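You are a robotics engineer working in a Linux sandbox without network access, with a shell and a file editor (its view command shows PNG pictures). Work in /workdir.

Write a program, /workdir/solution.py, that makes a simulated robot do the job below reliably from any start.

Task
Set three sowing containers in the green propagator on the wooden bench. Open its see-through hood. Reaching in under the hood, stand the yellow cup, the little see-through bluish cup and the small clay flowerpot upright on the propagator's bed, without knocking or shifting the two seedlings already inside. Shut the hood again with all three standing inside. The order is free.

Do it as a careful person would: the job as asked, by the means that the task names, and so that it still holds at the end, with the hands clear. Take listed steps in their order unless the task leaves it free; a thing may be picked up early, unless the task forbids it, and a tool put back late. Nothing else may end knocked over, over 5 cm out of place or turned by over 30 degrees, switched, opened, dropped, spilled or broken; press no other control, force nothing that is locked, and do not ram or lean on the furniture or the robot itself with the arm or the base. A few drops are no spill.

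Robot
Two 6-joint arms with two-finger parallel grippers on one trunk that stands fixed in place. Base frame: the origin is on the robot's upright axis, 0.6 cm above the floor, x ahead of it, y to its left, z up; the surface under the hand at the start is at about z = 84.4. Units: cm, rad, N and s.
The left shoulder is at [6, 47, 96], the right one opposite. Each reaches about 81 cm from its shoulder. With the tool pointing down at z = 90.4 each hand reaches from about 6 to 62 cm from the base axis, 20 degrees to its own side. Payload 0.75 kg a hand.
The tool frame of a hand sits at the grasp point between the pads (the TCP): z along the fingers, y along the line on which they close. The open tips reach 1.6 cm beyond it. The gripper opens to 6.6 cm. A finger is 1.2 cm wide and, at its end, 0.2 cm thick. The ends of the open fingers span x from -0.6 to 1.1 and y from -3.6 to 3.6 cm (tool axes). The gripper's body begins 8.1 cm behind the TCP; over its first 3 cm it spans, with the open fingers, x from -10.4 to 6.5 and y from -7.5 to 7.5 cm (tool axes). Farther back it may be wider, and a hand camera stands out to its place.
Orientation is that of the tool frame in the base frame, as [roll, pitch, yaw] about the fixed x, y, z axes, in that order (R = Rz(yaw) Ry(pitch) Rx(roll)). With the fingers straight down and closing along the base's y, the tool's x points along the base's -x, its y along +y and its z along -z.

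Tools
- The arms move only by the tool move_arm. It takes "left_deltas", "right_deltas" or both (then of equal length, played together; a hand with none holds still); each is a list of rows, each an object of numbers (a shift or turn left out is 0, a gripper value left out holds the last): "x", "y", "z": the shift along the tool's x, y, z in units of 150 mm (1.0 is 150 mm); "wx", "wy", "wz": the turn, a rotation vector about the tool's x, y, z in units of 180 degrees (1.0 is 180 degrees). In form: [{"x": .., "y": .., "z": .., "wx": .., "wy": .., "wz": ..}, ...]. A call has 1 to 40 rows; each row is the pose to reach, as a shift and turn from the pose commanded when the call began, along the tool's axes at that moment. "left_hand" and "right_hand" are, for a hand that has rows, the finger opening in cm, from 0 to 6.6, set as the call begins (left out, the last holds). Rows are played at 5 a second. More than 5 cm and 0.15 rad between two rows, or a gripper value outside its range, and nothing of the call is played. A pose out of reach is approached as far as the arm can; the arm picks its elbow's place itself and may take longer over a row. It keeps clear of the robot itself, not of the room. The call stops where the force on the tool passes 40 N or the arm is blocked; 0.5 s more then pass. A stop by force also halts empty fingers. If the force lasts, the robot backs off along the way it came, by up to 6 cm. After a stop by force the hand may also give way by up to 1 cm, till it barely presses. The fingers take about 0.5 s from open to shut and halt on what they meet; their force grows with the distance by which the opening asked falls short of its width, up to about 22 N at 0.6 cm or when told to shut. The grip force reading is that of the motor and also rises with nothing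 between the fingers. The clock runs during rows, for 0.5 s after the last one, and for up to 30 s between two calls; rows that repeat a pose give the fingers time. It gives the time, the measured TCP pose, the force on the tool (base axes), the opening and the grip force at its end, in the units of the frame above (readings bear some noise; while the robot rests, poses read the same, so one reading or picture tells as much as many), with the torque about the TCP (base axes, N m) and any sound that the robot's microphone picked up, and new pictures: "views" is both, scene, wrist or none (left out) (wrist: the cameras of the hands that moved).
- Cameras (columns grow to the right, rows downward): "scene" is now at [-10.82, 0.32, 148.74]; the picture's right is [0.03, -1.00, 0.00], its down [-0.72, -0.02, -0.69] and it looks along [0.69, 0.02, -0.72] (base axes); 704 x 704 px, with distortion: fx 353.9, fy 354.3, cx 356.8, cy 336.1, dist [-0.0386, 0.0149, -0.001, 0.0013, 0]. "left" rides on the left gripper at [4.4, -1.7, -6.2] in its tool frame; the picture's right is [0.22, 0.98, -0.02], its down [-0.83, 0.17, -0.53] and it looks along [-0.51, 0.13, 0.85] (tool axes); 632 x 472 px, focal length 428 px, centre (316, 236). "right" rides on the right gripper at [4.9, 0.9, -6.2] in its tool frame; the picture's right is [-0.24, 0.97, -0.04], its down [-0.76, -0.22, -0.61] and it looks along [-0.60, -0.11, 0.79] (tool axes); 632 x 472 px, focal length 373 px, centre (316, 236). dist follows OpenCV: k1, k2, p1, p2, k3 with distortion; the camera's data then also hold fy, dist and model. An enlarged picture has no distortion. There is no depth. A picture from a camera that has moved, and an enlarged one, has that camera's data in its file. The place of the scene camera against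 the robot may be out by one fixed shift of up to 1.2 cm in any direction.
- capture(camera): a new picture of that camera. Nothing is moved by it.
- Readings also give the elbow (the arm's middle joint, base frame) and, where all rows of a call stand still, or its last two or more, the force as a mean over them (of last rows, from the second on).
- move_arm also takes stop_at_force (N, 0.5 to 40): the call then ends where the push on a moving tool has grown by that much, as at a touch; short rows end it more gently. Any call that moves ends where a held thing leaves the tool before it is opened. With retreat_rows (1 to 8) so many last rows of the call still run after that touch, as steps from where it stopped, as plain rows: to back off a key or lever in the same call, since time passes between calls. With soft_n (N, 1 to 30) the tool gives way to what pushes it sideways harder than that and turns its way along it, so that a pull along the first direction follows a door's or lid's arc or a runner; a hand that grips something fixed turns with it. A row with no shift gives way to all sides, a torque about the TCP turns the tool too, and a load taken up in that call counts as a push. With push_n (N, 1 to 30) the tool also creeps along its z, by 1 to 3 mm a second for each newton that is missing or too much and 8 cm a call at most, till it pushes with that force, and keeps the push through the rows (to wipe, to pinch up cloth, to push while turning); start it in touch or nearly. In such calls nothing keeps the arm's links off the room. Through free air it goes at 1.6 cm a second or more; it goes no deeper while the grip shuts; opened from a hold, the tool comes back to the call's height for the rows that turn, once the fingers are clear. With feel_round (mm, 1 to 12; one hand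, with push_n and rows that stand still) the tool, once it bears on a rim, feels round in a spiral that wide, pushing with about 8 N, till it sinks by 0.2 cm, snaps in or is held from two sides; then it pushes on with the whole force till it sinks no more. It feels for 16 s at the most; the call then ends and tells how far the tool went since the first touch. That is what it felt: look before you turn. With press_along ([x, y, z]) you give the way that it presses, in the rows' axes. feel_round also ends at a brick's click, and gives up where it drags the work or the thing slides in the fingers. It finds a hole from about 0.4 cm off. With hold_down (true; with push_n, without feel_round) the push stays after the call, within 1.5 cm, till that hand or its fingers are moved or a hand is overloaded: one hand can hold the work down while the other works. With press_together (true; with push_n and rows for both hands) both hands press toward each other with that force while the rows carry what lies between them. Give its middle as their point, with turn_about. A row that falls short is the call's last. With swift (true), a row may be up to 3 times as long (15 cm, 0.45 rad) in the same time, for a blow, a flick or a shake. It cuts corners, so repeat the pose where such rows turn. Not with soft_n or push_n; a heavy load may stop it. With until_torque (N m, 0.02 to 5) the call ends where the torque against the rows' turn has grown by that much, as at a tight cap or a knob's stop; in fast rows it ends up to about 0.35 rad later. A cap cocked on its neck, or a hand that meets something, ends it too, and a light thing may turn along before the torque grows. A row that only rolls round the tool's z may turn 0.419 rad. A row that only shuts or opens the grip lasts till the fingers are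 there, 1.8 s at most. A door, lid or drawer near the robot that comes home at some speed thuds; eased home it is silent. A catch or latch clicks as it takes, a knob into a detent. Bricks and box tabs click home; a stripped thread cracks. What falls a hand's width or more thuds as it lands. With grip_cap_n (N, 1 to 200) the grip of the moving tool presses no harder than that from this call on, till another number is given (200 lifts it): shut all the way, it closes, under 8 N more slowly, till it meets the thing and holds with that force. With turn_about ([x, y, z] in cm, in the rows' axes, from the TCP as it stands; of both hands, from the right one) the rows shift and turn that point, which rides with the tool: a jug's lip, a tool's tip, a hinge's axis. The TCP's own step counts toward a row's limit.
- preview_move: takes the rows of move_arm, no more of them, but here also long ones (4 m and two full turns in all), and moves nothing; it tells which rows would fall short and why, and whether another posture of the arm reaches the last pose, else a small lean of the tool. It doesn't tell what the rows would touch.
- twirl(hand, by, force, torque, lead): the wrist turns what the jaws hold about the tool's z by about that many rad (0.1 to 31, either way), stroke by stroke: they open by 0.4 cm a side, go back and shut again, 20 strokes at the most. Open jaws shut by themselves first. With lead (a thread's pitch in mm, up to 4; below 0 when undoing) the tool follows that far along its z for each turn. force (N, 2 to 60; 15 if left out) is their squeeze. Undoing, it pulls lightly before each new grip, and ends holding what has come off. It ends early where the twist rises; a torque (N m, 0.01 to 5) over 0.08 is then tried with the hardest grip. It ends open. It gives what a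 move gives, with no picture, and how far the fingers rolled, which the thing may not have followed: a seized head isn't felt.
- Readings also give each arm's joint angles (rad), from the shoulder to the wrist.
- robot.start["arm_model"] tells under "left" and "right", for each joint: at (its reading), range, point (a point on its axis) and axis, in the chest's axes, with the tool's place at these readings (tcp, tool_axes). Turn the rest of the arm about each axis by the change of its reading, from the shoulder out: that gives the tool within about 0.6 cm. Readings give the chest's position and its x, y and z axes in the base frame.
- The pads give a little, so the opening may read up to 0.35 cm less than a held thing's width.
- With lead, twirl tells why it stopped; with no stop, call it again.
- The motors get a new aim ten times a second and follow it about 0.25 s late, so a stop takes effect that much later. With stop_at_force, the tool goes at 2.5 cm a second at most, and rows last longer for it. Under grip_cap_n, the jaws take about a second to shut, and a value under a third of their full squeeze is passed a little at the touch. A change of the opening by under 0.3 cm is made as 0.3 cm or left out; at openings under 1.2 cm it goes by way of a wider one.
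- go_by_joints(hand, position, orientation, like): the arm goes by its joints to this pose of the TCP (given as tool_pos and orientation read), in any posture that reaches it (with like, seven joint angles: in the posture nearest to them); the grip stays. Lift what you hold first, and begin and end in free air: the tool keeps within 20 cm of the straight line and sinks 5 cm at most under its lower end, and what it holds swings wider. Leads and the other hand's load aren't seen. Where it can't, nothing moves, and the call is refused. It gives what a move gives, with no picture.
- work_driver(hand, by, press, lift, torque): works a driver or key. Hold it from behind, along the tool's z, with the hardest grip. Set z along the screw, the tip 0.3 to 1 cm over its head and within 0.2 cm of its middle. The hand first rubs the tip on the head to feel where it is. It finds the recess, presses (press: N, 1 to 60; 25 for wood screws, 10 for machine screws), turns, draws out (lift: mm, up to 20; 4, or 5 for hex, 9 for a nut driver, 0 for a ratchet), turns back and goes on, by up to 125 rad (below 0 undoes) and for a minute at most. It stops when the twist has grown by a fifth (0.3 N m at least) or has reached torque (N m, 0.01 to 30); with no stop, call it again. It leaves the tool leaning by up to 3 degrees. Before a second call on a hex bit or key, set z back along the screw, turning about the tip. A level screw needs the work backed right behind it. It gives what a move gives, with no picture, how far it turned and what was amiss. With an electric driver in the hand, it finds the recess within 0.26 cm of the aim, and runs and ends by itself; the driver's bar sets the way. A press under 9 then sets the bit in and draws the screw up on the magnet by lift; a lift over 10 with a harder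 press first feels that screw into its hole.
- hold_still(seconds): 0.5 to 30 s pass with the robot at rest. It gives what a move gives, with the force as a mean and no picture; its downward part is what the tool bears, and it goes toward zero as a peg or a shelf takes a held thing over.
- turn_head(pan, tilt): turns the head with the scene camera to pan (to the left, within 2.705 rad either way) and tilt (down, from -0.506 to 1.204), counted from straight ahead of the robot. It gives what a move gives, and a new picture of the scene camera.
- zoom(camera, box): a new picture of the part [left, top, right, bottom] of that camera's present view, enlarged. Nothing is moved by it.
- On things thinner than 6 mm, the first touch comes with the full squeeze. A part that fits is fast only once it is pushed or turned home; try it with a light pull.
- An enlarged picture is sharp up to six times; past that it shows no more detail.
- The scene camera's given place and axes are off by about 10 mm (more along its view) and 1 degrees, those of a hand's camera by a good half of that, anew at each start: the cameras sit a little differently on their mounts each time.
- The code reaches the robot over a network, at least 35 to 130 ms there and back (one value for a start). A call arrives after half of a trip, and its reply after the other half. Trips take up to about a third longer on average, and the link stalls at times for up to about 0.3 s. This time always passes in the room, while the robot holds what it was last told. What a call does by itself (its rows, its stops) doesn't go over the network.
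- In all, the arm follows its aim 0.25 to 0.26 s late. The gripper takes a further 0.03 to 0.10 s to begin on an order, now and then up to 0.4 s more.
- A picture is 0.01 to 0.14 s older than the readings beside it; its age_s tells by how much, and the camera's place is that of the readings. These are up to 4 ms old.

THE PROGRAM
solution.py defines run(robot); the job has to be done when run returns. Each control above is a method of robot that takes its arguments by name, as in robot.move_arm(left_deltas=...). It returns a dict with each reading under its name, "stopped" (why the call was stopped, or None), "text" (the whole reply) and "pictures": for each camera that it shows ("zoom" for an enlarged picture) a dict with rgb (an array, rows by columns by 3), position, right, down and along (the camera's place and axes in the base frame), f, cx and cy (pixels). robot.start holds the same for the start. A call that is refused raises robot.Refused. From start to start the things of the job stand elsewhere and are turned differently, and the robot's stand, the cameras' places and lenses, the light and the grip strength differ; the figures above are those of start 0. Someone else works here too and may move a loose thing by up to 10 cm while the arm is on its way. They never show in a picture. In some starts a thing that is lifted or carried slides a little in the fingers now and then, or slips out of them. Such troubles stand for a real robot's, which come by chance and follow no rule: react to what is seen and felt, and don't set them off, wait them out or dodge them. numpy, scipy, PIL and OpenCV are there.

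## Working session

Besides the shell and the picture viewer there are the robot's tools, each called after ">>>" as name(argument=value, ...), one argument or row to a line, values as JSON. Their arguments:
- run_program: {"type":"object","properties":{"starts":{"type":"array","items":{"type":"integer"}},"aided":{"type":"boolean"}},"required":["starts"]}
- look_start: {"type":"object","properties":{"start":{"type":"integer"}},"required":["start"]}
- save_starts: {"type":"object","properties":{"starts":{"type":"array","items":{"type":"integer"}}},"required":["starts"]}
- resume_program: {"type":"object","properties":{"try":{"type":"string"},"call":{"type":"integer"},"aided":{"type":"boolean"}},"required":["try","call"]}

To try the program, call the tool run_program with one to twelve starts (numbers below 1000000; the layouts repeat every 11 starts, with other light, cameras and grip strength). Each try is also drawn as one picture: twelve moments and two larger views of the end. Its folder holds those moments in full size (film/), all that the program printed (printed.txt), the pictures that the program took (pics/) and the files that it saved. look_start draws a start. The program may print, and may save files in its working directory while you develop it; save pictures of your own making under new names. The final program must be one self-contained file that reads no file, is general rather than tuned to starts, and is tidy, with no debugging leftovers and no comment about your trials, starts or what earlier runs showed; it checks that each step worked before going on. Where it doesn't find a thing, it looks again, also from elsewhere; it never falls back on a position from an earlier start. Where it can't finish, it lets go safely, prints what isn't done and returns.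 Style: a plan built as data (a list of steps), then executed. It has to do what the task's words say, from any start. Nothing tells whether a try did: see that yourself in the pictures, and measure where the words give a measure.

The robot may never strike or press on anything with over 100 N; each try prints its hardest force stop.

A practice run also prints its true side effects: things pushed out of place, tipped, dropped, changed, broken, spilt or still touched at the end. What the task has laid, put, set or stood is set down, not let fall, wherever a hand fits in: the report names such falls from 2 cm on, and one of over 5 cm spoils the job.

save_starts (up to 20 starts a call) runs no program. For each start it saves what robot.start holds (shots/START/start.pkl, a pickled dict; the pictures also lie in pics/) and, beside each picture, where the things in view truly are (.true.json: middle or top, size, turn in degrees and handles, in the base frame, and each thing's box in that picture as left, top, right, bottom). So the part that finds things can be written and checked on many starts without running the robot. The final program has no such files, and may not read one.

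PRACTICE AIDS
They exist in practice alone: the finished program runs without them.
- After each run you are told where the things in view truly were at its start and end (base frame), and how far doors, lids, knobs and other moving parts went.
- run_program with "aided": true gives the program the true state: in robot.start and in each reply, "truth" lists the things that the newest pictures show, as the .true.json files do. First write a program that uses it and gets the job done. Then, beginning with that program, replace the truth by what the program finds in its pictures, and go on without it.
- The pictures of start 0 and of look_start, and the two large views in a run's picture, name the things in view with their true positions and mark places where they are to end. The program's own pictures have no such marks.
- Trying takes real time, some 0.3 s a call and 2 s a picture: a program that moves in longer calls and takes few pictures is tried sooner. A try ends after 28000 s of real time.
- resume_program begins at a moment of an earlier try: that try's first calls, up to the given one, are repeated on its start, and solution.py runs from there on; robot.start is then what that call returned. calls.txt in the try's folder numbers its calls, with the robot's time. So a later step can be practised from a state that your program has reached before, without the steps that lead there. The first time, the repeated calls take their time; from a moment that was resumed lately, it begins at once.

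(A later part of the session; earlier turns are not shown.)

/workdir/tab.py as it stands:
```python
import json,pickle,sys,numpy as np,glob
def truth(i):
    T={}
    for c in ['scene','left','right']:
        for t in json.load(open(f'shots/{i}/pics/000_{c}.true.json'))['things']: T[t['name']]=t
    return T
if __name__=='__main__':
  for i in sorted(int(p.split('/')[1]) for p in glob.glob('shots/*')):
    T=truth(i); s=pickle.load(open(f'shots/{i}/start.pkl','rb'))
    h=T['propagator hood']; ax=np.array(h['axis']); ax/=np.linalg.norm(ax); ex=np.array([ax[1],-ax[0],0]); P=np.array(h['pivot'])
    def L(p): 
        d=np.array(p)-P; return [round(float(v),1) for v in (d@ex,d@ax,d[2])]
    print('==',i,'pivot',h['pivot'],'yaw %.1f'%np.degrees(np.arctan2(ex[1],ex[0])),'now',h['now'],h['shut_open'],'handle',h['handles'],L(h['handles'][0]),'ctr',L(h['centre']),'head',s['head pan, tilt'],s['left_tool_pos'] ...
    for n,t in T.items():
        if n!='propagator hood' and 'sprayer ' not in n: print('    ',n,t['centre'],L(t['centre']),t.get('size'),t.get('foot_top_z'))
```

```bash
cd /workdir && sed -i "s/if n!='propagator hood' and 'sprayer ' not in n: print('    ',n,t\['centre'\],L(t\['centre'\])/c=t.get('centre',t.get('top'))\n        if n!='propagator hood' and 'sprayer ' not in n: print('    ',n[:16],c,L(c)/" tab.py && python3 tab.py | cut -c1-250 | grep -v switch; cat shots/1/pics/000_scene.true.json
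```

```text
== 0 pivot [56.4, 14.5, 90.5] yaw 1.1 now 9.4 [0.0, 48.0] handle [[29.3, 14.0, 101.0]] [-27.1, 0.0, 10.5] ctr [-11.4, 0.0, 11.0] head [0.031, 0.81] [30.0, 46.96, 115.72] [29.98, -46.97, 115.79] [-10.82   0.32 148.74] 353.9
     dosing cup [32.2, -32.4, 87.7] [-25.1, -46.4, -2.8] [6.5, 6.3, 6.5] [84.4, 91.0]
     yellow drinking  [42.2, -37.6, 89.9] [-15.2, -51.8, -0.6] [8.2, 8.0, 10.8] [84.4, 95.3]
     small clay flowe [47.0, -16.7, 87.9] [-10.0, -31.0, -2.6] [7.8, 7.8, 6.8] [84.4, 91.3]
     basil seedling [50.2, 29.9, 92.4] [-5.9, 15.5, 1.9] [6.9, 6.9, 6.0] [89.4, 95.4]
     mint seedling [36.1, 12.1, 92.4] [-20.3, -2.0, 1.9] [6.9, 6.9, 6.0] [89.4, 95.4]
     propagator switc [28.6, 28.0, 86.8] [-27.5, 14.1, -3.7] None None
     pressure sprayer [45.4, -71.1, 96.2] [-12.7, -85.4, 5.7] [22.0, 16.5, 23.5] [84.4, 107.9]
== 1 pivot [49.6, 75.9, 90.8] yaw 6.9 now -0.0 [0.0, 48.0] handle [[21.3, 72.4, 96.8]] [-28.5, -0.1, 6.0] ctr [-13.0, -0.0, 9.0] head [0.789, 0.627] [30.01, 47.04, 115.72] [30.02, -46.99, 115.74] [-12.99   7.76 150.65] 319.2
     dosing cup [39.0, 48.2, 87.9] [-13.9, -26.2, -2.9] [6.1, 5.9, 6.1] [84.8, 90.9]
     propagator bed [36.9, 74.3, 89.8] [-12.8, -0.1, -1.0] [38.0, 22.0] None
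     yellow drinking  [61.7, 34.7, 89.9] [7.1, -42.4, -0.9] [7.7, 7.5, 10.1] [84.8, 95.0]
     small clay flowe [72.4, 53.2, 88.1] [19.9, -25.3, -2.7] [7.5, 7.5, 6.5] [84.8, 91.3]
     basil seedling [31.5, 89.8, 93.1] [-16.3, 16.0, 2.3] [6.8, 6.8, 6.6] [89.8, 96.4]
     mint seedling [33.4, 78.3, 93.1] [-15.8, 4.3, 2.3] [6.8, 6.8, 6.6] [89.8, 96.4]
     limewash pot [42.9, -56.9, 87.8] [-22.6, -131.0, -3.0] [10.0, 10.0, 6.0] [84.8, 90.8]
     bean seed tub [46.5, -37.3, 89.8] [-16.7, -112.0, -1.0] [19.0, 18.5, 10.1] [84.8, 94.9]
     label drawer [36.3, 44.8, 71.2] [-16.9, -29.3, -19.6] None None
== 2 pivot [53.7, 11.0, 91.2] yaw -1.1 now -0.0 [0.0, 48.0] handle [[25.2, 11.5, 97.2]] [-28.5, -0.1, 6.0] ctr [-12.9, -0.1, 9.0] head [0.012, 0.819] [29.99, 46.89, 115.77] [30.03, -47.02, 115.77] [-1.0870e+01  1.2000e-01  1.4866e+02] 417.1
     dosing cup [27.2, -13.6, 88.3] [-26.0, -25.1, -2.9] [6.3, 6.1, 6.3] [85.2, 91.5]
     yellow drinking  [41.7, -37.4, 90.4] [-11.0, -48.6, -0.8] [8.0, 7.8, 10.5] [85.2, 95.7]
     small clay flowe [41.2, -24.0, 88.6] [-11.8, -35.2, -2.6] [7.8, 7.8, 6.8] [85.2, 92.0]
     basil seedling [46.6, 13.3, 93.4] [-7.1, 2.2, 2.2] [6.7, 6.7, 6.4] [90.2, 96.6]
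     mint seedling [33.9, 13.7, 93.4] [-19.9, 2.3, 2.2] [6.7, 6.7, 6.4] [90.2, 96.6]
     pressure sprayer [39.6, -74.2, 96.9] [-12.4, -85.5, 5.7] [22.0, 16.5, 23.5] [85.2, 108.7]
     propagator switc [26.4, 25.5, 87.5] [-27.6, 14.0, -3.7] None None
== 3 pivot [64.9, 52.2, 90.4] yaw -6.3 now 9.4 [0.0, 48.0] handle [[38.0, 55.1, 101.0]] [-27.1, -0.1, 10.6] ctr [-11.3, -0.0, 11.0] head [0.415, 0.592] [30.07, 47.01, 115.76] [30.02, -47.02, 115.81] [-10.52   4.48 151.05] 395.0
     dosing cup [48.7, 29.8, 87.3] [-13.6, -24.1, -3.1] [5.9, 5.7, 5.9] [84.4, 90.3]
     propagator bed [52.2, 53.6, 89.4] [-12.8, -0.0, -1.0] [38.0, 22.0] None
     yellow drinking  [64.5, 17.4, 89.3] [3.4, -34.6, -1.1] [7.5, 7.3, 9.9] [84.4, 94.2]
     small clay flowe [71.0, 28.8, 87.6] [8.6, -22.6, -2.8] [7.4, 7.4, 6.5] [84.4, 90.9]
     basil seedling [52.0, 64.5, 92.5] [-14.2, 10.8, 2.1] [6.2, 6.2, 6.3] [89.4, 95.6]
     mint seedling [53.7, 53.2, 92.5] [-11.2, -0.2, 2.1] [6.2, 6.2, 6.3] [89.4, 95.6]
     bean seed tub [36.2, -57.4, 89.4] [-16.4, -112.1, -1.0] [19.0, 18.5, 10.1] [84.4, 94.4]
     propagator switc [39.0, 69.1, 86.7] [-27.6, 13.9, -3.7] None None
     limewash pot [28.2, -75.6, 87.4] [-22.4, -131.1, -3.0] [10.0, 10.0, 6.0] [84.4, 90.4]
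     pressure sprayer [60.5, -28.8, 96.1] [4.6, -81.0, 5.7] [22.0, 16.5, 23.5] [84.4, 107.9]
     flour scoop [55.7, -63.5, 86.4] [3.6, -116.0, -4.0] [22.9, 7.4, 4.0] [84.4, 88.4]
== 4 pivot [57.9, 68.3, 91.7] yaw -2.3 now 6.2 [0.0, 48.0] handle [[30.3, 69.4, 100.7]] [-27.6, -0.0, 9.0] ctr [-11.9, 0.0, 10.4] head [0.754, 0.525] [30.02, 47.04, 115.77] [30.05, -46.98, 115.75] [-12.4    7.8  151.78] 295.8
     dosing cup [44.9, 43.5, 88.8] [-12.0, -25.3, -2.9] [6.2, 6.1, 6.2] [85.7, 91.9]
     propagator bed [45.1, 68.8, 90.7] [-12.8, -0.0, -1.0] [38.0, 22.0] None
     yellow drinking  [52.3, 28.9, 90.9] [-4.0, -39.6, -0.8] [7.9, 7.7, 10.4] [85.7, 96.1]
     small clay flowe [74.3, 41.1, 89.1] [17.5, -26.5, -2.6] [7.7, 7.7, 6.8] [85.7, 92.5]
     basil seedling [50.4, 79.0, 93.8] [-7.9, 10.4, 2.1] [6.3, 6.3, 6.3] [90.7, 96.9]
     mint seedling [38.1, 70.6, 93.8] [-19.9, 1.5, 2.1] [6.3, 6.3, 6.3] [90.7, 96.9]
     bean seed tub [36.9, -43.0, 90.7] [-16.5, -112.1, -1.0] [19.0, 18.5, 10.1] [85.7, 95.7]
     limewash pot [30.2, -61.7, 88.7] [-22.5, -131.0, -3.0] [10.0, 10.0, 6.0] [85.7, 91.7]
     flour scoop [56.7, -47.7, 87.8] [3.4, -116.0, -3.9] [21.5, 7.6, 4.1] [85.7, 89.8]
     limewash brush [51.6, -64.5, 86.4] [-1.0, -132.9, -5.3] [18.0, 4.2, 1.4] [85.7, 87.1]
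== 5 pivot [52.6, 15.7, 91.1] yaw -0.0 now 9.3 [0.0, 48.0] handle [[25.5, 15.7, 101.6]] [-27.1, 0.0, 10.5] ctr [-11.3, 0.0, 11.0] head [0.016, 0.843] [29.98, 47.04, 115.74] [30.03, -47.03, 115.78] [-11.05   0.15 148.41] 352.9
     dosing cup [30.1, -29.9, 88.3] [-22.5, -45.6, -2.8] [6.4, 6.2, 6.4] [85.1, 91.5]
     yellow drinking  [45.4, -38.8, 90.4] [-7.2, -54.5, -0.7] [8.0, 7.8, 10.6] [85.1, 95.7]
     small clay flowe [39.9, -26.1, 88.5] [-12.7, -41.8, -2.6] [7.9, 7.9, 6.9] [85.1, 92.0]
     basil seedling [47.6, 31.8, 93.0] [-5.0, 16.1, 1.9] [6.4, 6.4, 5.8] [90.1, 95.9]
     mint seedling [46.0, 21.5, 93.0] [-6.6, 5.8, 1.9] [6.4, 6.4, 5.8] [90.1, 95.9]
     pressure sprayer [47.4, -65.3, 96.8] [-5.2, -81.0, 5.7] [22.0, 16.5, 23.5] [85.1, 108.6]
     propagator switc [25.0, 29.7, 87.4] [-27.6, 14.0, -3.7] None None
== 6 pivot [68.6, 34.1, 91.2] yaw -5.1 now 5.8 [0.0, 48.0] handle [[41.0, 36.7, 100.1]] [-27.7, 0.1, 8.9] ctr [-12.0, 0.0, 10.3] head [0.215, 0.665] [30.02, 47.05, 115.72] [30.07, -47.05, 115.78] [-10.2    2.29 150.23] 300.3
     dosing cup [38.3, 6.0, 88.1] [-27.7, -30.7, -3.1] [5.7, 5.5, 5.7] [85.2, 90.9]
     propagator bed [55.9, 35.3, 90.2] [-12.8, 0.1, -1.0] [38.0, 22.0] None
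     yellow drinking  [35.5, -20.5, 90.0] [-28.1, -57.3, -1.2] [7.2, 7.0, 9.4] [85.2, 94.7]
     small clay flowe [63.1, -14.6, 88.5] [-1.1, -49.0, -2.7] [7.6, 7.6, 6.6] [85.2, 91.8]
     basil seedling [52.4, 43.2, 93.6] [-17.0, 7.6, 2.4] [6.8, 6.8, 6.7] [90.2, 96.9]
     mint seedling [61.7, 30.4, 93.6] [-6.5, -4.3, 2.4] [6.8, 6.8, 6.7] [90.2, 96.9]
     pressure sprayer [48.1, -51.2, 97.0] [-12.8, -86.8, 5.8] [22.0, 16.5, 23.5] [85.2, 108.7]
     propagator switc [42.5, 50.6, 87.6] [-27.5, 14.1, -3.6] None None
     bean seed tub [41.5, -75.9, 90.3] [-17.1, -112.0, -0.9] [19.0, 18.5, 10.1] [85.2, 95.3]
== 7 pivot [63.6, 9.0, 91.9] yaw -6.3 now -0.0 [0.0, 48.0] handle [[35.3, 12.1, 97.9]] [-28.5, -0.0, 6.0] ctr [-13.0, -0.0, 9.0] head [-0.157, 0.689] [29.98, 46.97, 115.8] [30.0, -47.03, 115.71] [-10.21  -1.66 149.98] 281.1
     dosing cup [34.7, -15.5, 88.9] [-26.0, -27.5, -3.0] [5.9, 5.7, 5.9] [85.9, 91.8]
     propagator bed [50.9, 10.4, 90.9] [-12.8, -0.0, -1.0] [38.0, 22.0] None
     yellow drinking  [30.0, -47.2, 90.8] [-27.2, -59.6, -1.1] [7.4, 7.2, 9.8] [85.9, 95.7]
     small clay flowe [52.1, -23.0, 89.4] [-7.9, -33.1, -2.5] [7.9, 7.9, 6.9] [85.9, 92.9]
     basil seedling [53.5, 21.3, 94.0] [-11.4, 11.1, 2.1] [7.0, 7.0, 6.2] [90.9, 97.2]
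     mint seedling [52.0, 7.3, 94.0] [-11.3, -3.0, 2.1] [7.0, 7.0, 6.2] [90.9, 97.2]
     propagator switc [37.7, 25.9, 88.3] [-27.6, 13.9, -3.6] None None
     pressure sprayer [41.4, -79.2, 97.7] [-12.3, -90.1, 5.8] [22.0, 16.5, 23.5] [85.9, 109.4]
== 8 pivot [63.5, 20.5, 90.0] yaw -3.4 now 9.4 [0.0, 48.0] handle [[36.5, 22.1, 100.6]] [-27.0, -0.0, 10.6] ctr [-11.3, 0.0, 11.1] head [0.183, 0.698] [30.05, 47.05, 115.75] [30.0, -47.02, 115.74] [-10.29   1.93 149.9 ] 282.8
     dosing cup [43.0, -7.2, 87.1] [-18.8, -28.9, -2.9] [6.1, 5.9, 6.1] [84.0, 90.1]
     yellow drinking  [35.0, -19.3, 89.1] [-26.1, -41.4, -0.9] [7.7, 7.5, 10.2] [84.0, 94.2]
     small clay flowe [55.3, -15.7, 87.3] [-6.0, -36.6, -2.7] [7.4, 7.4, 6.5] [84.0, 90.5]
     basil seedling [44.7, 28.4, 92.3] [-19.2, 6.8, 2.3] [6.2, 6.2, 6.6] [89.0, 95.6]
     mint seedling [58.0, 16.4, 92.3] [-5.2, -4.4, 2.3] [6.2, 6.2, 6.6] [89.0, 95.6]
     pressure sprayer [46.7, -55.6, 95.8] [-12.2, -77.0, 5.8] [22.0, 16.5, 23.5] [84.0, 107.5]
     propagator switc [36.8, 36.1, 86.4] [-27.6, 14.0, -3.6] None None
== 9 pivot [63.5, 51.9, 91.8] yaw 3.4 now 6.8 [0.0, 48.0] handle [[36.0, 50.2, 101.1]] [-27.6, -0.0, 9.3] ctr [-11.8, 0.0, 10.5] head [0.258, 0.749] [30.05, 46.97, 115.73] [30.04, -46.98, 115.72] [-10.77   2.62 149.36] 348.2
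     dosing cup [56.1, 25.4, 88.6] [-9.0, -26.0, -3.2] [5.6, 5.4, 5.6] [85.8, 91.4]
     propagator bed [50.7, 51.1, 90.8] [-12.8, -0.0, -1.0] [38.0, 22.0] None
     yellow drinking  [60.8, -6.9, 90.4] [-6.2, -58.5, -1.4] [7.1, 6.9, 9.3] [85.8, 95.1]
     small clay flowe [67.1, 16.7, 89.0] [1.5, -35.4, -2.8] [7.4, 7.4, 6.5] [85.8, 92.3]
     basil seedling [44.5, 66.4, 94.0] [-18.1, 15.6, 2.2] [7.0, 7.0, 6.5] [90.8, 97.3]
     mint seedling [57.7, 61.8, 94.0] [-5.2, 10.2, 2.2] [7.0, 7.0, 6.5] [90.8, 97.3]
     propagator switc [35.1, 64.2, 88.1] [-27.6, 14.0, -3.7] None None
     bean seed tub [53.9, -60.9, 90.8] [-16.3, -112.0, -1.0] [19.0, 18.5, 10.1] [85.8, 95.8]
== 10 pivot [60.6, 65.8, 91.0] yaw 3.4 now 8.2 [0.0, 48.0] handle [[33.3, 64.1, 101.0]] [-27.4, -0.1, 10.0] ctr [-11.5, -0.0, 10.8] head [0.592, 0.716] [30.0, 46.98, 115.8] [30.01, -46.99, 115.77] [-12.     5.84 149.7 ] 374.9
     dosing cup [37.1, 25.5, 88.0] [-25.9, -38.8, -3.0] [6.1, 5.9, 6.1] [85.0, 91.1]
     yellow drinking  [57.4, 22.0, 90.0] [-5.8, -43.5, -1.0] [7.7, 7.5, 10.1] [85.0, 95.1]
     small clay flowe [66.6, 40.8, 88.3] [4.5, -25.3, -2.7] [7.6, 7.6, 6.7] [85.0, 91.6]
     basil seedling [41.5, 80.0, 92.9] [-18.2, 15.3, 1.9] [7.0, 7.0, 5.9] [90.0, 95.8]
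     mint seedling [44.1, 63.2, 92.9] [-16.6, -1.6, 1.9] [7.0, 7.0, 5.9] [90.0, 95.8]
     bean seed tub [51.0, -47.0, 90.0] [-16.3, -112.0, -1.0] [19.0, 18.5, 10.1] [85.0, 95.0]
     limewash pot [46.2, -66.3, 88.0] [-22.3, -131.0, -3.0] [10.0, 10.0, 6.0] [85.0, 91.0]
     propagator switc [32.2, 78.1, 87.3] [-27.6, 14.0, -3.7] None None
== 11 pivot [56.4, 14.5, 90.5] yaw 1.1 now 9.4 [0.0, 48.0] handle [[29.3, 14.0, 101.0]] [-27.1, 0.0, 10.5] ctr [-11.4, 0.0, 11.0] head [0.026, 0.754] [30.01, 46.98, 115.73] [30.01, -46.94, 115.78] [-10.45   0.27 149.3 ] 315.8
     dosing cup [32.2, -32.4, 87.7] [-25.1, -46.4, -2.8] [6.5, 6.3, 6.5] [84.4, 91.0]
     yellow drinking  [42.2, -37.6, 89.9] [-15.2, -51.8, -0.6] [8.2, 8.0, 10.8] [84.4, 95.3]
     small clay flowe [47.0, -16.7, 87.9] [-10.0, -31.0, -2.6] [7.8, 7.8, 6.8] [84.4, 91.3]
     basil seedling [50.2, 29.9, 92.4] [-5.9, 15.5, 1.9] [6.9, 6.9, 6.0] [89.4, 95.4]
     mint seedling [36.1, 12.1, 92.4] [-20.3, -2.0, 1.9] [6.9, 6.9, 6.0] [89.4, 95.4]
     propagator switc [28.6, 28.0, 86.8] [-27.5, 14.1, -3.7] None None
     pressure sprayer [45.4, -71.1, 96.2] [-12.7, -85.4, 5.7] [22.0, 16.5, 23.5] [84.4, 107.9]
== 12 pivot [49.6, 75.9, 90.8] yaw 6.9 now -0.0 [0.0, 48.0] handle [[21.3, 72.4, 96.8]] [-28.5, -0.1, 6.0] ctr [-13.0, -0.0, 9.0] head [0.836, 0.611] [30.01, 47.06, 115.73] [30.0, -46.97, 115.74] [-13.31   8.18 150.84] 313.5
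     dosing cup [39.0, 48.2, 87.9] [-13.9, -26.2, -2.9] [6.1, 5.9, 6.1] [84.8, 90.9]
     propagator bed [36.9, 74.3, 89.8] [-12.8, -0.1, -1.0] [38.0, 22.0] None
     yellow drinking  [61.7, 34.7, 89.9] [7.1, -42.4, -0.9] [7.7, 7.5, 10.1] [84.8, 95.0]
     small clay flowe [72.4, 53.2, 88.1] [19.9, -25.3, -2.7] [7.5, 7.5, 6.5] [84.8, 91.3]
     basil seedling [31.5, 89.8, 93.1] [-16.3, 16.0, 2.3] [6.8, 6.8, 6.6] [89.8, 96.4]
     mint seedling [33.4, 78.3, 93.1] [-15.8, 4.3, 2.3] [6.8, 6.8, 6.6] [89.8, 96.4]
     limewash pot [42.9, -56.9, 87.8] [-22.6, -131.0, -3.0] [10.0, 10.0, 6.0] [84.8, 90.8]
     bean seed tub [46.5, -37.3, 89.8] [-16.7, -112.0, -1.0] [19.0, 18.5, 10.1] [84.8, 94.9]
     label drawer [36.3, 44.8, 71.2] [-16.9, -29.3, -19.6] None None
== 13 pivot [53.7, 11.0, 91.2] yaw -1.1 now -0.0 [0.0, 48.0] handle [[25.2, 11.5, 97.2]] [-28.5, -0.1, 6.0] ctr [-12.9, -0.1, 9.0] head [-0.037, 0.784] [29.98, 46.9, 115.78] [29.99, -47.03, 115.78] [-10.65  -0.37 149.  ] 288.2
     dosing cup [27.2, -13.6, 88.3] [-26.0, -25.1, -2.9] [6.3, 6.1, 6.3] [85.2, 91.5]
     propagator bed [40.9, 11.2, 90.2] [-12.8, -0.1, -1.0] [38.0, 22.0] None
     yellow drinking  [41.7, -37.4, 90.4] [-11.0, -48.6, -0.8] [8.0, 7.8, 10.5] [85.2, 95.7]
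     small clay flowe [41.2, -24.0, 88.6] [-11.8, -35.2, -2.6] [7.8, 7.8, 6.8] [85.2, 92.0]
     basil seedling [46.6, 13.3, 93.4] [-7.1, 2.2, 2.2] [6.7, 6.7, 6.4] [90.2, 96.6]
     mint seedling [33.9, 13.7, 93.4] [-19.9, 2.3, 2.2] [6.7, 6.7, 6.4] [90.2, 96.6]
     pressure sprayer [39.6, -74.2, 96.9] [-12.4, -85.5, 5.7] [22.0, 16.5, 23.5] [85.2, 108.7]
     propagator switc [26.4, 25.5, 87.5] [-27.6, 14.0, -3.7] None None
== 14 pivot [64.9, 52.2, 90.4] yaw -6.3 now 9.4 [0.0, 48.0] handle [[38.0, 55.1, 101.0]] [-27.1, -0.1, 10.6] ctr [-11.3, -0.0, 11.0] head [0.567, 0.77] [30.02, 47.01, 115.77] [30.04, -47.01, 115.8] [-12.13   5.45 149.15] 333.5
     dosing cup [48.7, 29.8, 87.3] [-13.6, -24.1, -3.1] [5.9, 5.7, 5.9] [84.4, 90.3]
     propagator bed [52.2, 53.6, 89.4] [-12.8, -0.0, -1.0] [38.0, 22.0] None
     yellow drinking  [64.5, 17.4, 89.3] [3.4, -34.6, -1.1] [7.5, 7.3, 9.9] [84.4, 94.2]
     small clay flowe [71.0, 28.8, 87.6] [8.6, -22.6, -2.8] [7.4, 7.4, 6.5] [84.4, 90.9]
     basil seedling [52.0, 64.5, 92.5] [-14.2, 10.8, 2.1] [6.2, 6.2, 6.3] [89.4, 95.6]
     mint seedling [53.7, 53.2, 92.5] [-11.2, -0.2, 2.1] [6.2, 6.2, 6.3] [89.4, 95.6]
     bean seed tub [36.2, -57.4, 89.4] [-16.4, -112.1, -1.0] [19.0, 18.5, 10.1] [84.4, 94.4]
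     propagator switc [39.0, 69.1, 86.7] [-27.6, 13.9, -3.7] None None
     limewash pot [28.2, -75.6, 87.4] [-22.4, -131.1, -3.0] [10.0, 10.0, 6.0] [84.4, 90.4]
     pressure sprayer [60.5, -28.8, 96.1] [4.6, -81.0, 5.7] [22.0, 16.5, 23.5] [84.4, 107.9]
     flour scoop [55.7, -63.5, 86.4] [3.6, -116.0, -4.0] [22.9, 7.4, 4.0] [84.4, 88.4]
== 15 pivot [57.9, 68.3, 91.7] yaw -2.3 now 6.2 [0.0, 48.0] handle [[30.3, 69.4, 100.7]] [-27.6, -0.0, 9.0] ctr [-11.9, 0.0, 10.4] head [0.67, 0.604] [30.01, 47.07, 115.76] [30.04, -46.99, 115.74] [-12.04   6.87 150.91] 305.7
     dosing cup [44.9, 43.5, 88.8] [-12.0, -25.3, -2.9] [6.2, 6.1, 6.2] [85.7, 91.9]
     propagator bed [45.1, 68.8, 90.7] [-12.8, -0.0, -1.0] [38.0, 22.0] None
     yellow drinking  [52.3, 28.9, 90.9] [-4.0, -39.6, -0.8] [7.9, 7.7, 10.4] [85.7, 96.1]
     small clay flowe [74.3, 41.1, 89.1] [17.5, -26.5, -2.6] [7.7, 7.7, 6.8] [85.7, 92.5]
     basil seedling [50.4, 79.0, 93.8] [-7.9, 10.4, 2.1] [6.3, 6.3, 6.3] [90.7, 96.9]
     mint seedling [38.1, 70.6, 93.8] [-19.9, 1.5, 2.1] [6.3, 6.3, 6.3] [90.7, 96.9]
     bean seed tub [36.9, -43.0, 90.7] [-16.5, -112.1, -1.0] [19.0, 18.5, 10.1] [85.7, 95.7]
     limewash pot [30.2, -61.7, 88.7] [-22.5, -131.0, -3.0] [10.0, 10.0, 6.0] [85.7, 91.7]
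     flour scoop [56.7, -47.7, 87.8] [3.4, -116.0, -3.9] [21.5, 7.6, 4.1] [85.7, 89.8]
     limewash brush [51.6, -64.5, 86.4] [-1.0, -132.9, -5.3] [18.0, 4.2, 1.4] [85.7, 87.1]
     washer drawer [36.8, -42.6, 72.1] [-16.7, -111.7, -19.6] None None
== 16 pivot [52.6, 15.7, 91.1] yaw -0.0 now 9.3 [0.0, 48.0] handle [[25.5, 15.7, 101.6]] [-27.1, 0.0, 10.5] ctr [-11.3, 0.0, 11.0] head [0.038, 0.665] [29.97, 47.04, 115.73] [30.03, -47.02, 115.77] [ -9.95   0.42 150.24] 319.4
     dosing cup [30.1, -29.9, 88.3] [-22.5, -45.6, -2.8] [6.4, 6.2, 6.4] [85.1, 91.5]
     propagator bed [39.8, 15.7, 90.1] [-12.8, 0.0, -1.0] [38.0, 22.0] None
     yellow drinking  [45.4, -38.8, 90.4] [-7.2, -54.5, -0.7] [8.0, 7.8, 10.6] [85.1, 95.7]
     small clay flowe [39.9, -26.1, 88.5] [-12.7, -41.8, -2.6] [7.9, 7.9, 6.9] [85.1, 92.0]
     basil seedling [47.6, 31.8, 93.0] [-5.0, 16.1, 1.9] [6.4, 6.4, 5.8] [90.1, 95.9]
     mint seedling [46.0, 21.5, 93.0] [-6.6, 5.8, 1.9] [6.4, 6.4, 5.8] [90.1, 95.9]
     pressure sprayer [47.4, -65.3, 96.8] [-5.2, -81.0, 5.7] [22.0, 16.5, 23.5] [85.1, 108.6]
     propagator switc [25.0, 29.7, 87.4] [-27.6, 14.0, -3.7] None None
== 17 pivot [68.6, 34.1, 91.2] yaw -5.1 now 5.8 [0.0, 48.0] handle [[41.0, 36.7, 100.1]] [-27.7, 0.1, 8.9] ctr [-12.0, 0.0, 10.3] head [0.244, 0.841] [30.03, 47.06, 115.68] [30.05, -47.06, 115.78] [-11.32   2.35 148.44] 387.3
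     dosing cup [38.3, 6.0, 88.1] [-27.7, -30.7, -3.1] [5.7, 5.5, 5.7] [85.2, 90.9]
     propagator bed [55.9, 35.3, 90.2] [-12.8, 0.1, -1.0] [38.0, 22.0] None
     yellow drinking  [35.5, -20.5, 90.0] [-28.1, -57.3, -1.2] [7.2, 7.0, 9.4] [85.2, 94.7]
     small clay flowe [63.1, -14.6, 88.5] [-1.1, -49.0, -2.7] [7.6, 7.6, 6.6] [85.2, 91.8]
     basil seedling [52.4, 43.2, 93.6] [-17.0, 7.6, 2.4] [6.8, 6.8, 6.7] [90.2, 96.9]
     mint seedling [61.7, 30.4, 93.6] [-6.5, -4.3, 2.4] [6.8, 6.8, 6.7] [90.2, 96.9]
     pressure sprayer [48.1, -51.2, 97.0] [-12.8, -86.8, 5.8] [22.0, 16.5, 23.5] [85.2, 108.7]
     propagator switc [42.5, 50.6, 87.6] [-27.5, 14.1, -3.6] None None
     bean seed tub [41.5, -75.9, 90.3] [-17.1, -112.0, -0.9] [19.0, 18.5, 10.1] [85.2, 95.3]
== 18 pivot [63.6, 9.0, 91.9] yaw -6.3 now -0.0 [0.0, 48.0] handle [[35.3, 12.1, 97.9]] [-28.5, -0.0, 6.0] ctr [-13.0, -0.0, 9.0] head [-0.141, 0.778] [30.0, 46.97, 115.8] [30.03, -47.05, 115.71] [-10.71  -1.43 149.05] 307.8
     dosing cup [34.7, -15.5, 88.9] [-26.0, -27.5, -3.0] [5.9, 5.7, 5.9] [85.9, 91.8]
     propagator bed [50.9, 10.4, 90.9] [-12.8, -0.0, -1.0] [38.0, 22.0] None
     yellow drinking  [30.0, -47.2, 90.8] [-27.2, -59.6, -1.1] [7.4, 7.2, 9.8] [85.9, 95.7]
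     small clay flowe [52.1, -23.0, 89.4] [-7.9, -33.1, -2.5] [7.9, 7.9, 6.9] [85.9, 92.9]
     basil seedling [53.5, 21.3, 94.0] [-11.4, 11.1, 2.1] [7.0, 7.0, 6.2] [90.9, 97.2]
     mint seedling [52.0, 7.3, 94.0] [-11.3, -3.0, 2.1] [7.0, 7.0, 6.2] [90.9, 97.2]
     propagator switc [37.7, 25.9, 88.3] [-27.6, 13.9, -3.6] None None
     pressure sprayer [41.4, -79.2, 97.7] [-12.3, -90.1, 5.8] [22.0, 16.5, 23.5] [85.9, 109.4]
== 19 pivot [63.5, 20.5, 90.0] yaw -3.4 now 9.4 [0.0, 48.0] handle [[36.5, 22.1, 100.6]] [-27.0, -0.0, 10.6] ctr [-11.3, 0.0, 11.1] head [0.164, 0.798] [30.03, 47.02, 115.75] [29.98, -47.01, 115.73] [-10.87   1.63 148.87] 378.0
     dosing cup [43.0, -7.2, 87.1] [-18.8, -28.9, -2.9] [6.1, 5.9, 6.1] [84.0, 90.1]
     propagator bed [50.8, 21.3, 89.0] [-12.7, 0.0, -1.0] [38.0, 22.0] None
     yellow drinking  [35.0, -19.3, 89.1] [-26.1, -41.4, -0.9] [7.7, 7.5, 10.2] [84.0, 94.2]
     small clay flowe [55.3, -15.7, 87.3] [-6.0, -36.6, -2.7] [7.4, 7.4, 6.5] [84.0, 90.5]
     basil seedling [44.7, 28.4, 92.3] [-19.2, 6.8, 2.3] [6.2, 6.2, 6.6] [89.0, 95.6]
     mint seedling [58.0, 16.4, 92.3] [-5.2, -4.4, 2.3] [6.2, 6.2, 6.6] [89.0, 95.6]
     pressure sprayer [46.7, -55.6, 95.8] [-12.2, -77.0, 5.8] [22.0, 16.5, 23.5] [84.0, 107.5]
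     propagator switc [36.8, 36.1, 86.4] [-27.6, 14.0, -3.6] None None
{"time_s": 0.0, "things": [{"name": "propagator hood", "centre": [36.7, 74.3, 99.8], "handles": [[21.3, 72.4, 96.8]], "moves": "turns", "axis": [-0.12, 0.99, 0.0], "pivot": [49.6, 75.9, 90.8], "now": -0.0, "shut_open": [0.0, 48.0], "box": [243, 298, 399, 413]}, {"name": "dosing cup", "centre": [39.0, 48.2, 87.9], "size": [6.1, 5.9, 6.1], "yaw": 149.0, "tilt": 0, "foot_top_z": [84.8, 90.9], "box": [376, 390, 398, 419]}, {"name": "propagator bed", "top": [36.9, 74.3, 89.8], "size": [38.0, 22.0], "yaw": -83.0}, {"name": "yellow drinking cup", "centre": [61.7, 34.7, 89.9], "size": [7.7, 7.5, 10.1], "yaw": 15.0, "tilt": 0, "foot_top_z": [84.8, 95.0], "box": [459, 362, 491, 404]}, {"name": "small clay flowerpot", "centre": [72.4, 53.2, 88.1], "size": [7.5, 7.5, 6.5], "yaw": 165.0, "tilt": 0, "foot_top_z": [84.8, 91.3], "box": [428, 336, 450, 361]}, {"name": "basil seedling", "centre": [31.5, 89.8, 93.1], "size": [6.8, 6.8, 6.6], "yaw": 83.0, "tilt": 0, "foot_top_z": [89.8, 96.4], "box": [271, 326, 286, 356]}, {"name": "mint seedling", "centre": [33.4, 78.3, 93.1], "size": [6.8, 6.8, 6.6], "yaw": -16.0, "tilt": 0, "foot_top_z": [89.8, 96.4], "box": [290, 335, 312, 369]}, {"name": "limewash pot", "centre": [42.9, -56.9, 87.8], "size": [10.0, 10.0, 6.0], "yaw": -83.0, "tilt": 0, "foot_top_z": [84.8, 90.8]}, {"name": "bean seed tub", "centre": [46.5, -37.3, 89.8], "size": [19.0, 18.5, 10.1], "yaw": -83.0, "tilt": 0, "foot_top_z": [84.8, 94.9]}, {"name": "label drawer", "centre": [36.3, 44.8, 71.2], "handles": [[20.0, 42.8, 70.9]], "moves": "slides", "axis": [-0.99, -0.12, 0.0], "now": 0.0, "shut_open": [0.0, 28.8], "box": [306, 436, 430, 544]}]}
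```

```bash
cd /workdir && cat > solution.py <<'E'
import numpy as np, pickle, time
def run(robot):
    out={}
    t=time.time()
    def z(n,cam,box):
        r=robot.zoom(camera=cam,box=box); out[n]=r
        p=r['pictures']['zoom']; print(n,r.get('time'),time.time()-t,{k:(v if k!='rgb' else v.shape) for k,v in p.items()}); print(r['text'][:300])
    z('prop','scene',[140,200,420,480])
    z('cups','scene',[400,290,560,450])
    z('dos','scene',[450,335,567,452])
    z('w','right',[380,0,632,220])
    r=robot.turn_head(pan=0.8,tilt=0.55); out['h']=r
    print(r['text'], r.keys())
    z('grip','scene',[250,200,500,450])
    r=robot.turn_head(pan=-0.8,tilt=0.55); out['h2']=r
    z('grip2','scene',[230,200,480,450])
    r=robot.preview_move(left_deltas=[{'x':-1.0},{'x':-4.0}]); print(r)
    r=robot.move_arm(left_deltas=[{'z':-0.1*i} for i in range(1,4)],left_hand=0,views='both'); out['m']=r
    print(r['text'], r.keys())
    print([a for a in dir(robot) if not a.startswith('_')])
    pickle.dump(out,open('out.pkl','wb'))
E
```

```text
(no output)
```

>>> run_program(
  starts=[0],
  aided=true,
)

```text
start 0: the program ran to its end; ended at 6 s after 10 calls; force stops 0; side effects: none; picture: runs/002_start0/film.png
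truly, at the start (base frame, cm): propagator hood middle [45.0, 14.3, 101.5], turned to 9.4 degrees (shut 0.0, open 48.0); dosing cup middle [32.2, -32.4, 87.7], turned 127.0 degrees; yellow drinking cup middle [42.2, -37.6, 89.9], turned -86.0 degrees; small clay flowerpot middle [47.0, -16.7, 87.9], turned -138.0 degrees; basil seedling middle [50.2, 29.9, 92.4], turned -53.0 degrees; mint seedling middle [36.1, 12.1, 92.4], turned 83.0 degrees; sprayer vent button middle [41.1, -70.2, 106.1], slid to -0.0 (shut 0.0, open 0.5); sprayer plunger middle [46.1, -70.1, 111.5], slid to -0.0 (shut 0.0, open 10.0); propagator switch middle [28.6, 28.0, 86.8], turned to -0.0 degrees (shut 0.0, open 40.0); pressure sprayer middle [45.4, -71.1, 96.2], turned -89.0 degrees
truly, at the end (base frame, cm): propagator hood middle [45.0, 14.3, 101.5], turned to 9.4 degrees (shut 0.0, open 48.0); dosing cup middle [32.2, -32.4, 87.7], turned 127.0 degrees; yellow drinking cup middle [42.2, -37.6, 89.9], turned -86.0 degrees; small clay flowerpot middle [47.0, -16.7, 87.9], turned -138.0 degrees; basil seedling middle [50.2, 29.9, 92.4], turned -53.0 degrees; mint seedling middle [36.1, 12.1, 92.4], turned 83.0 degrees; sprayer vent button middle [41.1, -70.2, 106.1], slid to -0.0 (shut 0.0, open 0.5); sprayer plunger middle [46.1, -70.1, 111.5], slid to -0.0 (shut 0.0, open 10.0); pressure sprayer middle [45.4, -71.1, 96.2], turned -89.0 degrees; sprayer thumb button middle [46.3, -79.1, 108.2], slid to -0.0 (shut 0.0, open 0.5)
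truly, parts that move: propagator hood turns from 0 (shut) to 48 (open) degrees: 9.4 at the start, 9.4 to 9.4 on the way, 9.4 at the end; sprayer vent button slides from 0 (shut) to 5 (open) mm: -0 at the start, -0 to -0 on the way, -0 at the end; sprayer plunger slides from 0 (shut) to 100 (open) mm: -0 at the start, -0 to -0 on the way, -0 at the end; propagator switch turns from 0 (shut) to 40 (open) degrees: -0 at the start, -0 to -0 on the way, -0 at the end; sprayer thumb button slides from 0 (shut) to 5 (open) mm: -0 at the start, -0 to -0 on the way, -0 at the end
', 'centre': [32.2, -32.4, 87.7], 'size': [6.5, 6.3, 6.5], 'yaw': 127.0, 'tilt': 0, 'foot_top_z': [84.4, 91.0]}, {'name': 'yellow drinking cup', 'centre': [42.2, -37.6, 89.9], 'size': [8.2, 8.0, 10.8], 'yaw': -86.0, 'tilt': 0, 'foot_top_z': [84.4, 95.3]}, {'name': 'small clay flowerpot', 'centre': [47.0, -16.7, 87.9], 'size': [7.8, 7.8, 6.8], 'yaw': -138.0, 'tilt': 0, 'foot_top_z': [84.4, 91.3]}, {'name': 'mint seedling', 'centre': [36.1, 12.1, 92.4], 'size': [6.9, 6.9, 6.0], 'yaw': 83.0, 'tilt': 0, 'foot_top_z': [89.4, 95.4]}, {'name': 'sprayer vent button', 'centre': [41.1, -70.2, 106.1], 'handles': [[40.7, -70.2, 106.1]], 'moves': 'slides', 'axis': [1.0, 0.02, 0.0], 'now': -0.0, 'shut_open': [0.0, 0.5]}, {'name': 'sprayer plunger', 'centre': [46.1, -70.1, 111.5], 'handles': [[46.1, -70.1, 111.5]], 'moves': 'slides', 'axis': [0.0, 0.0, 1.0], 'now': -0.0, 'shut_open': [0.0, 10.0]}, {'name': 'pressure sprayer', 'centre': [45.4, -71.1, 96.2], 'size': [22.0, 16.5, 23.5], 'yaw': -89.0, 'tilt': 0, 'foot_top_z': [84.4, 107.9]}, {'name': 'sprayer thumb button', 'centre': [46.3, -79.1, 108.2], 'handles': [[46.3, -79.1, 108.5]], 'moves': 'slides', 'axis': [0.0, 0.0, -1.0], 'now': -0.0, 'shut_open': [0.0, 0.5]}],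 'pictures': {}}
time: 5.6
left_tool_pos: [29.68, 46.99, 120.16]
left_orientation: [3.14, -0.002, -3.14]
left_wrist_force: [-9.9, -0.5, -14.4]
left_moment: [0.01, -0.34, 0.0]
left_width: 0.0
left_grasp_force: 17.5
left_joint angles: [0.002, -0.293, 0.0, 1.389, -0.002, 2.047, 0.002]
left_elbow: [3.01, 47.0, 126.4]
right_tool_pos: [29.98, -46.97, 115.79]
right_orientation: [3.14, -0.007, 3.14]
right_wrist_force: [-0.5, 0.5, -1.1]
right_moment: [-0.05, -0.26, 0.01]
right_width: 6.61
right_grasp_force: 0.0
right_joint angles: [0.0, -0.337, 0.0, 1.587, 0.002, 1.899, 0.002]
right_elbow: [1.69, -47.01, 126.3]
left joints allow a turn about the tool's z of: [2.967, -2.967]
chest position: [-0.01, 0.0, 96.01]
chest axes: [[1.0, 0.0, 0.0], [0.0, 1.0, 0.0], [0.0, 0.0, 1.0]]
head pan, tilt: [-0.798, 0.548] dict_keys(['stopped', 'text', 'time', 'left_tool_pos', 'left_orientation', 'left_wrist_force', 'left_moment', 'left_width', 'left_grasp_force', 'left_joint angles', 'left_elbow', 'right_tool_pos', 'right_orientation', 'right_wrist_force', 'right_moment', 'right_width', 'right_grasp_force', 'right_joint angles', 'right_elbow', "left joints allow a turn about the tool's z of", 'chest position', 'chest axes', 'head pan, tilt', 'truth', 'pictures'])
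['Refused', 'start']
```

```bash
cd /workdir && ls -R runs/002_start0; cat runs/002_start0/calls.txt; cut -c1-420 runs/002_start0/printed.txt | grep -v '^left_\|^right_' | head -40
```

```text
runs/002_start0:
calls.txt
film
film.png
out.pkl
pics
printed.txt
solution.py

runs/002_start0/film:
00_0s.png
01_0s.png
02_2s.png
03_2s.png
04_2s.png
05_4s.png
06_4s.png
07_6s.png
08_6s.png
09_6s.png
10_6s.png
11_6s.png

runs/002_start0/pics:
000_left.json
000_left.png
000_right.json
000_right.png
000_scene.json
000_scene.png
001_zoom.json
001_zoom.png
002_zoom.json
002_zoom.png
003_zoom.json
003_zoom.png
004_zoom.json
004_zoom.png
005_scene.json
005_scene.png
006_zoom.json
006_zoom.png
007_scene.json
007_scene.png
008_zoom.json
008_zoom.png
010_left.json
010_left.png
010_scene.json
010_scene.png
1 0.1 s zoom
2 0.2 s zoom
3 0.3 s zoom
4 0.4 s zoom
5 2.0 s turn_head
6 2.1 s zoom
7 4.2 s turn_head
8 4.3 s zoom
9 4.4 s preview_move
10 5.6 s move_arm
prop None 0.8268294334411621 {'position': array([-10.82,   0.32, 148.74]), 'right': array([ 0.0322, -0.9995,  0.    ]), 'down': array([-0.7242, -0.0233, -0.6892]), 'along': array([ 0.6889,  0.0222, -0.7245]), 'f': 874.3, 'cx': 546.8, 'cy': 341.2, 'age_s': 0.036, 'rgb': (704, 704, 3)}
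2.47 times; it has an f, cx and cy of its own
cups None 1.4696135520935059 {'position': array([-10.82,   0.32, 148.74]), 'right': array([ 0.0322, -0.9995,  0.    ]), 'down': array([-0.7242, -0.0233, -0.6892]), 'along': array([ 0.6889,  0.0222, -0.7245]), 'f': 1533.0, 'cx': -187.3, 'cy': 202.3, 'age_s': 0.05, 'rgb': (704, 704, 3)}
4.33 times; it has an f, cx and cy of its own
dos None 2.1264567375183105 {'position': array([-10.82,   0.32, 148.74]), 'right': array([ 0.0322, -0.9995,  0.    ]), 'down': array([-0.7242, -0.0233, -0.6892]), 'along': array([ 0.6889,  0.0222, -0.7245]), 'f': 2082.2, 'cx': -549.4, 'cy': 9.1, 'age_s': 0.05, 'rgb': (704, 704, 3)}
5.88 times; it has an f, cx and cy of its own
w None 2.545421600341797 {'position': array([ 25.17, -46.06, 122.12]), 'right': array([0.2444, 0.9687, 0.0442]), 'down': array([ 0.7683, -0.2213,  0.6006]), 'along': array([ 0.5916, -0.1128, -0.7983]), 'f': 800.0, 'cx': -46.0, 'cy': 506.3, 'age_s': 0.034, 'rgb': (472, 632, 3)}
2.15 times; it has an f, cx and cy of its own
time: 2.0
chest position: [-0.01, 0.0, 96.01]
chest axes: [[1.0, 0.0, 0.0], [0.0, 1.0, 0.0], [0.0, 0.0, 1.0]]
head pan, tilt: [0.798, 0.548] dict_keys(['stopped', 'text', 'time', 'left_tool_pos', 'left_orientation', 'left_wrist_force', 'left_moment', 'left_width', 'left_grasp_force', 'left_joint angles', 'left_elbow', 'right_tool_pos', 'right_orientation', 'right_wrist_force', 'right_moment', 'right_width', 'right_grasp_force', 'right_joint angles', 'right_elbow', 'chest position', 'chest axes', 'head pan, tilt', 'truth', 'p
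grip None 6.2135443687438965 {'position': array([-12.82,   8.1 , 151.53]), 'right': array([ 0.7163, -0.6978,  0.    ]), 'down': array([-0.3637, -0.3734, -0.8534]), 'along': array([ 0.5955,  0.6113, -0.5213]), 'f': 987.8, 'cx': 300.9, 'cy': 382.9, 'age_s': 0.034, 'rgb': (704, 704, 3)}
2.79 times; it has an f, cx and cy of its own
grip2 None 10.032445192337036 {'position': array([-12.81,  -8.08, 151.53]), 'right': array([-0.7157, -0.6985,  0.    ]), 'down': array([-0.3641,  0.373 , -0.8534]), 'along': array([ 0.5961, -0.6107, -0.5212]), 'f': 987.4, 'cx': 357.7, 'cy': 382.9, 'age_s': 0.043, 'rgb': (704, 704, 3)}
2.79 times; it has an f, cx and cy of its own
{'stopped': None, 'text': 'left hand would fall short: row 2 (row 2: joint 5 at its end (1 is at the shoulder); short by 38.6 cm and 0.0 rad; no clear posture reaches the last pose from here)', 'left hand would fall short': 'row 2 (row 2: joint 5 at its end (1 is at the shoulder); short by 38.6 cm and 0.0 rad; no clear posture reaches the last pose from here)', 'truth': [{'name': 'propagator hood', 'centre': [45.0, 1
time: 5.6
left joints allow a turn about the tool's z of: [2.967, -2.967]
chest position: [-0.01, 0.0, 96.01]
chest axes: [[1.0, 0.0, 0.0], [0.0, 1.0, 0.0], [0.0, 0.0, 1.0]]
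head pan, tilt: [-0.798, 0.548] dict_keys(['stopped', 'text', 'time', 'left_tool_pos', 'left_orientation', 'left_wrist_force', 'left_moment', 'left_width', 'left_grasp_force', 'left_joint angles', 'left_elbow', 'right_tool_pos', 'right_orientation', 'right_wrist_force', 'right_moment', 'right_width', 'right_grasp_force', 'right_joint angles', 'right_elbow', "left joints allow a turn about the tool's z of", 'chest pos
['Refused', 'start']
```

```bash
cd /workdir && cat > mont.py <<'E'
import sys
from PIL import Image
def mont(files,out,cols=2,w=None):
    ims=[Image.open(f).convert('RGB') if isinstance(f,str) else Image.fromarray(f) for f in files]
    if w: ims=[i.resize((w,int(i.height*w/i.width)),Image.LANCZOS) for i in ims]
    W=max(i.width for i in ims); H=max(i.height for i in ims)
    M=Image.new('RGB',(W*cols,H*((len(ims)+cols-1)//cols)))
    for k,i in enumerate(ims): M.paste(i,((k%cols)*W,(k//cols)*H))
    M.save(out)
if __name__=='__main__':
    mont(sys.argv[3:],'pics/m.png',int(sys.argv[1]),int(sys.argv[2]))
E
P=runs/002_start0/pics; python3 mont.py 3 0 $P/001_zoom.png $P/002_zoom.png $P/006_zoom.png $P/008_zoom.png $P/004_zoom.png $P/010_left.png
```

```text
(no output)
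```

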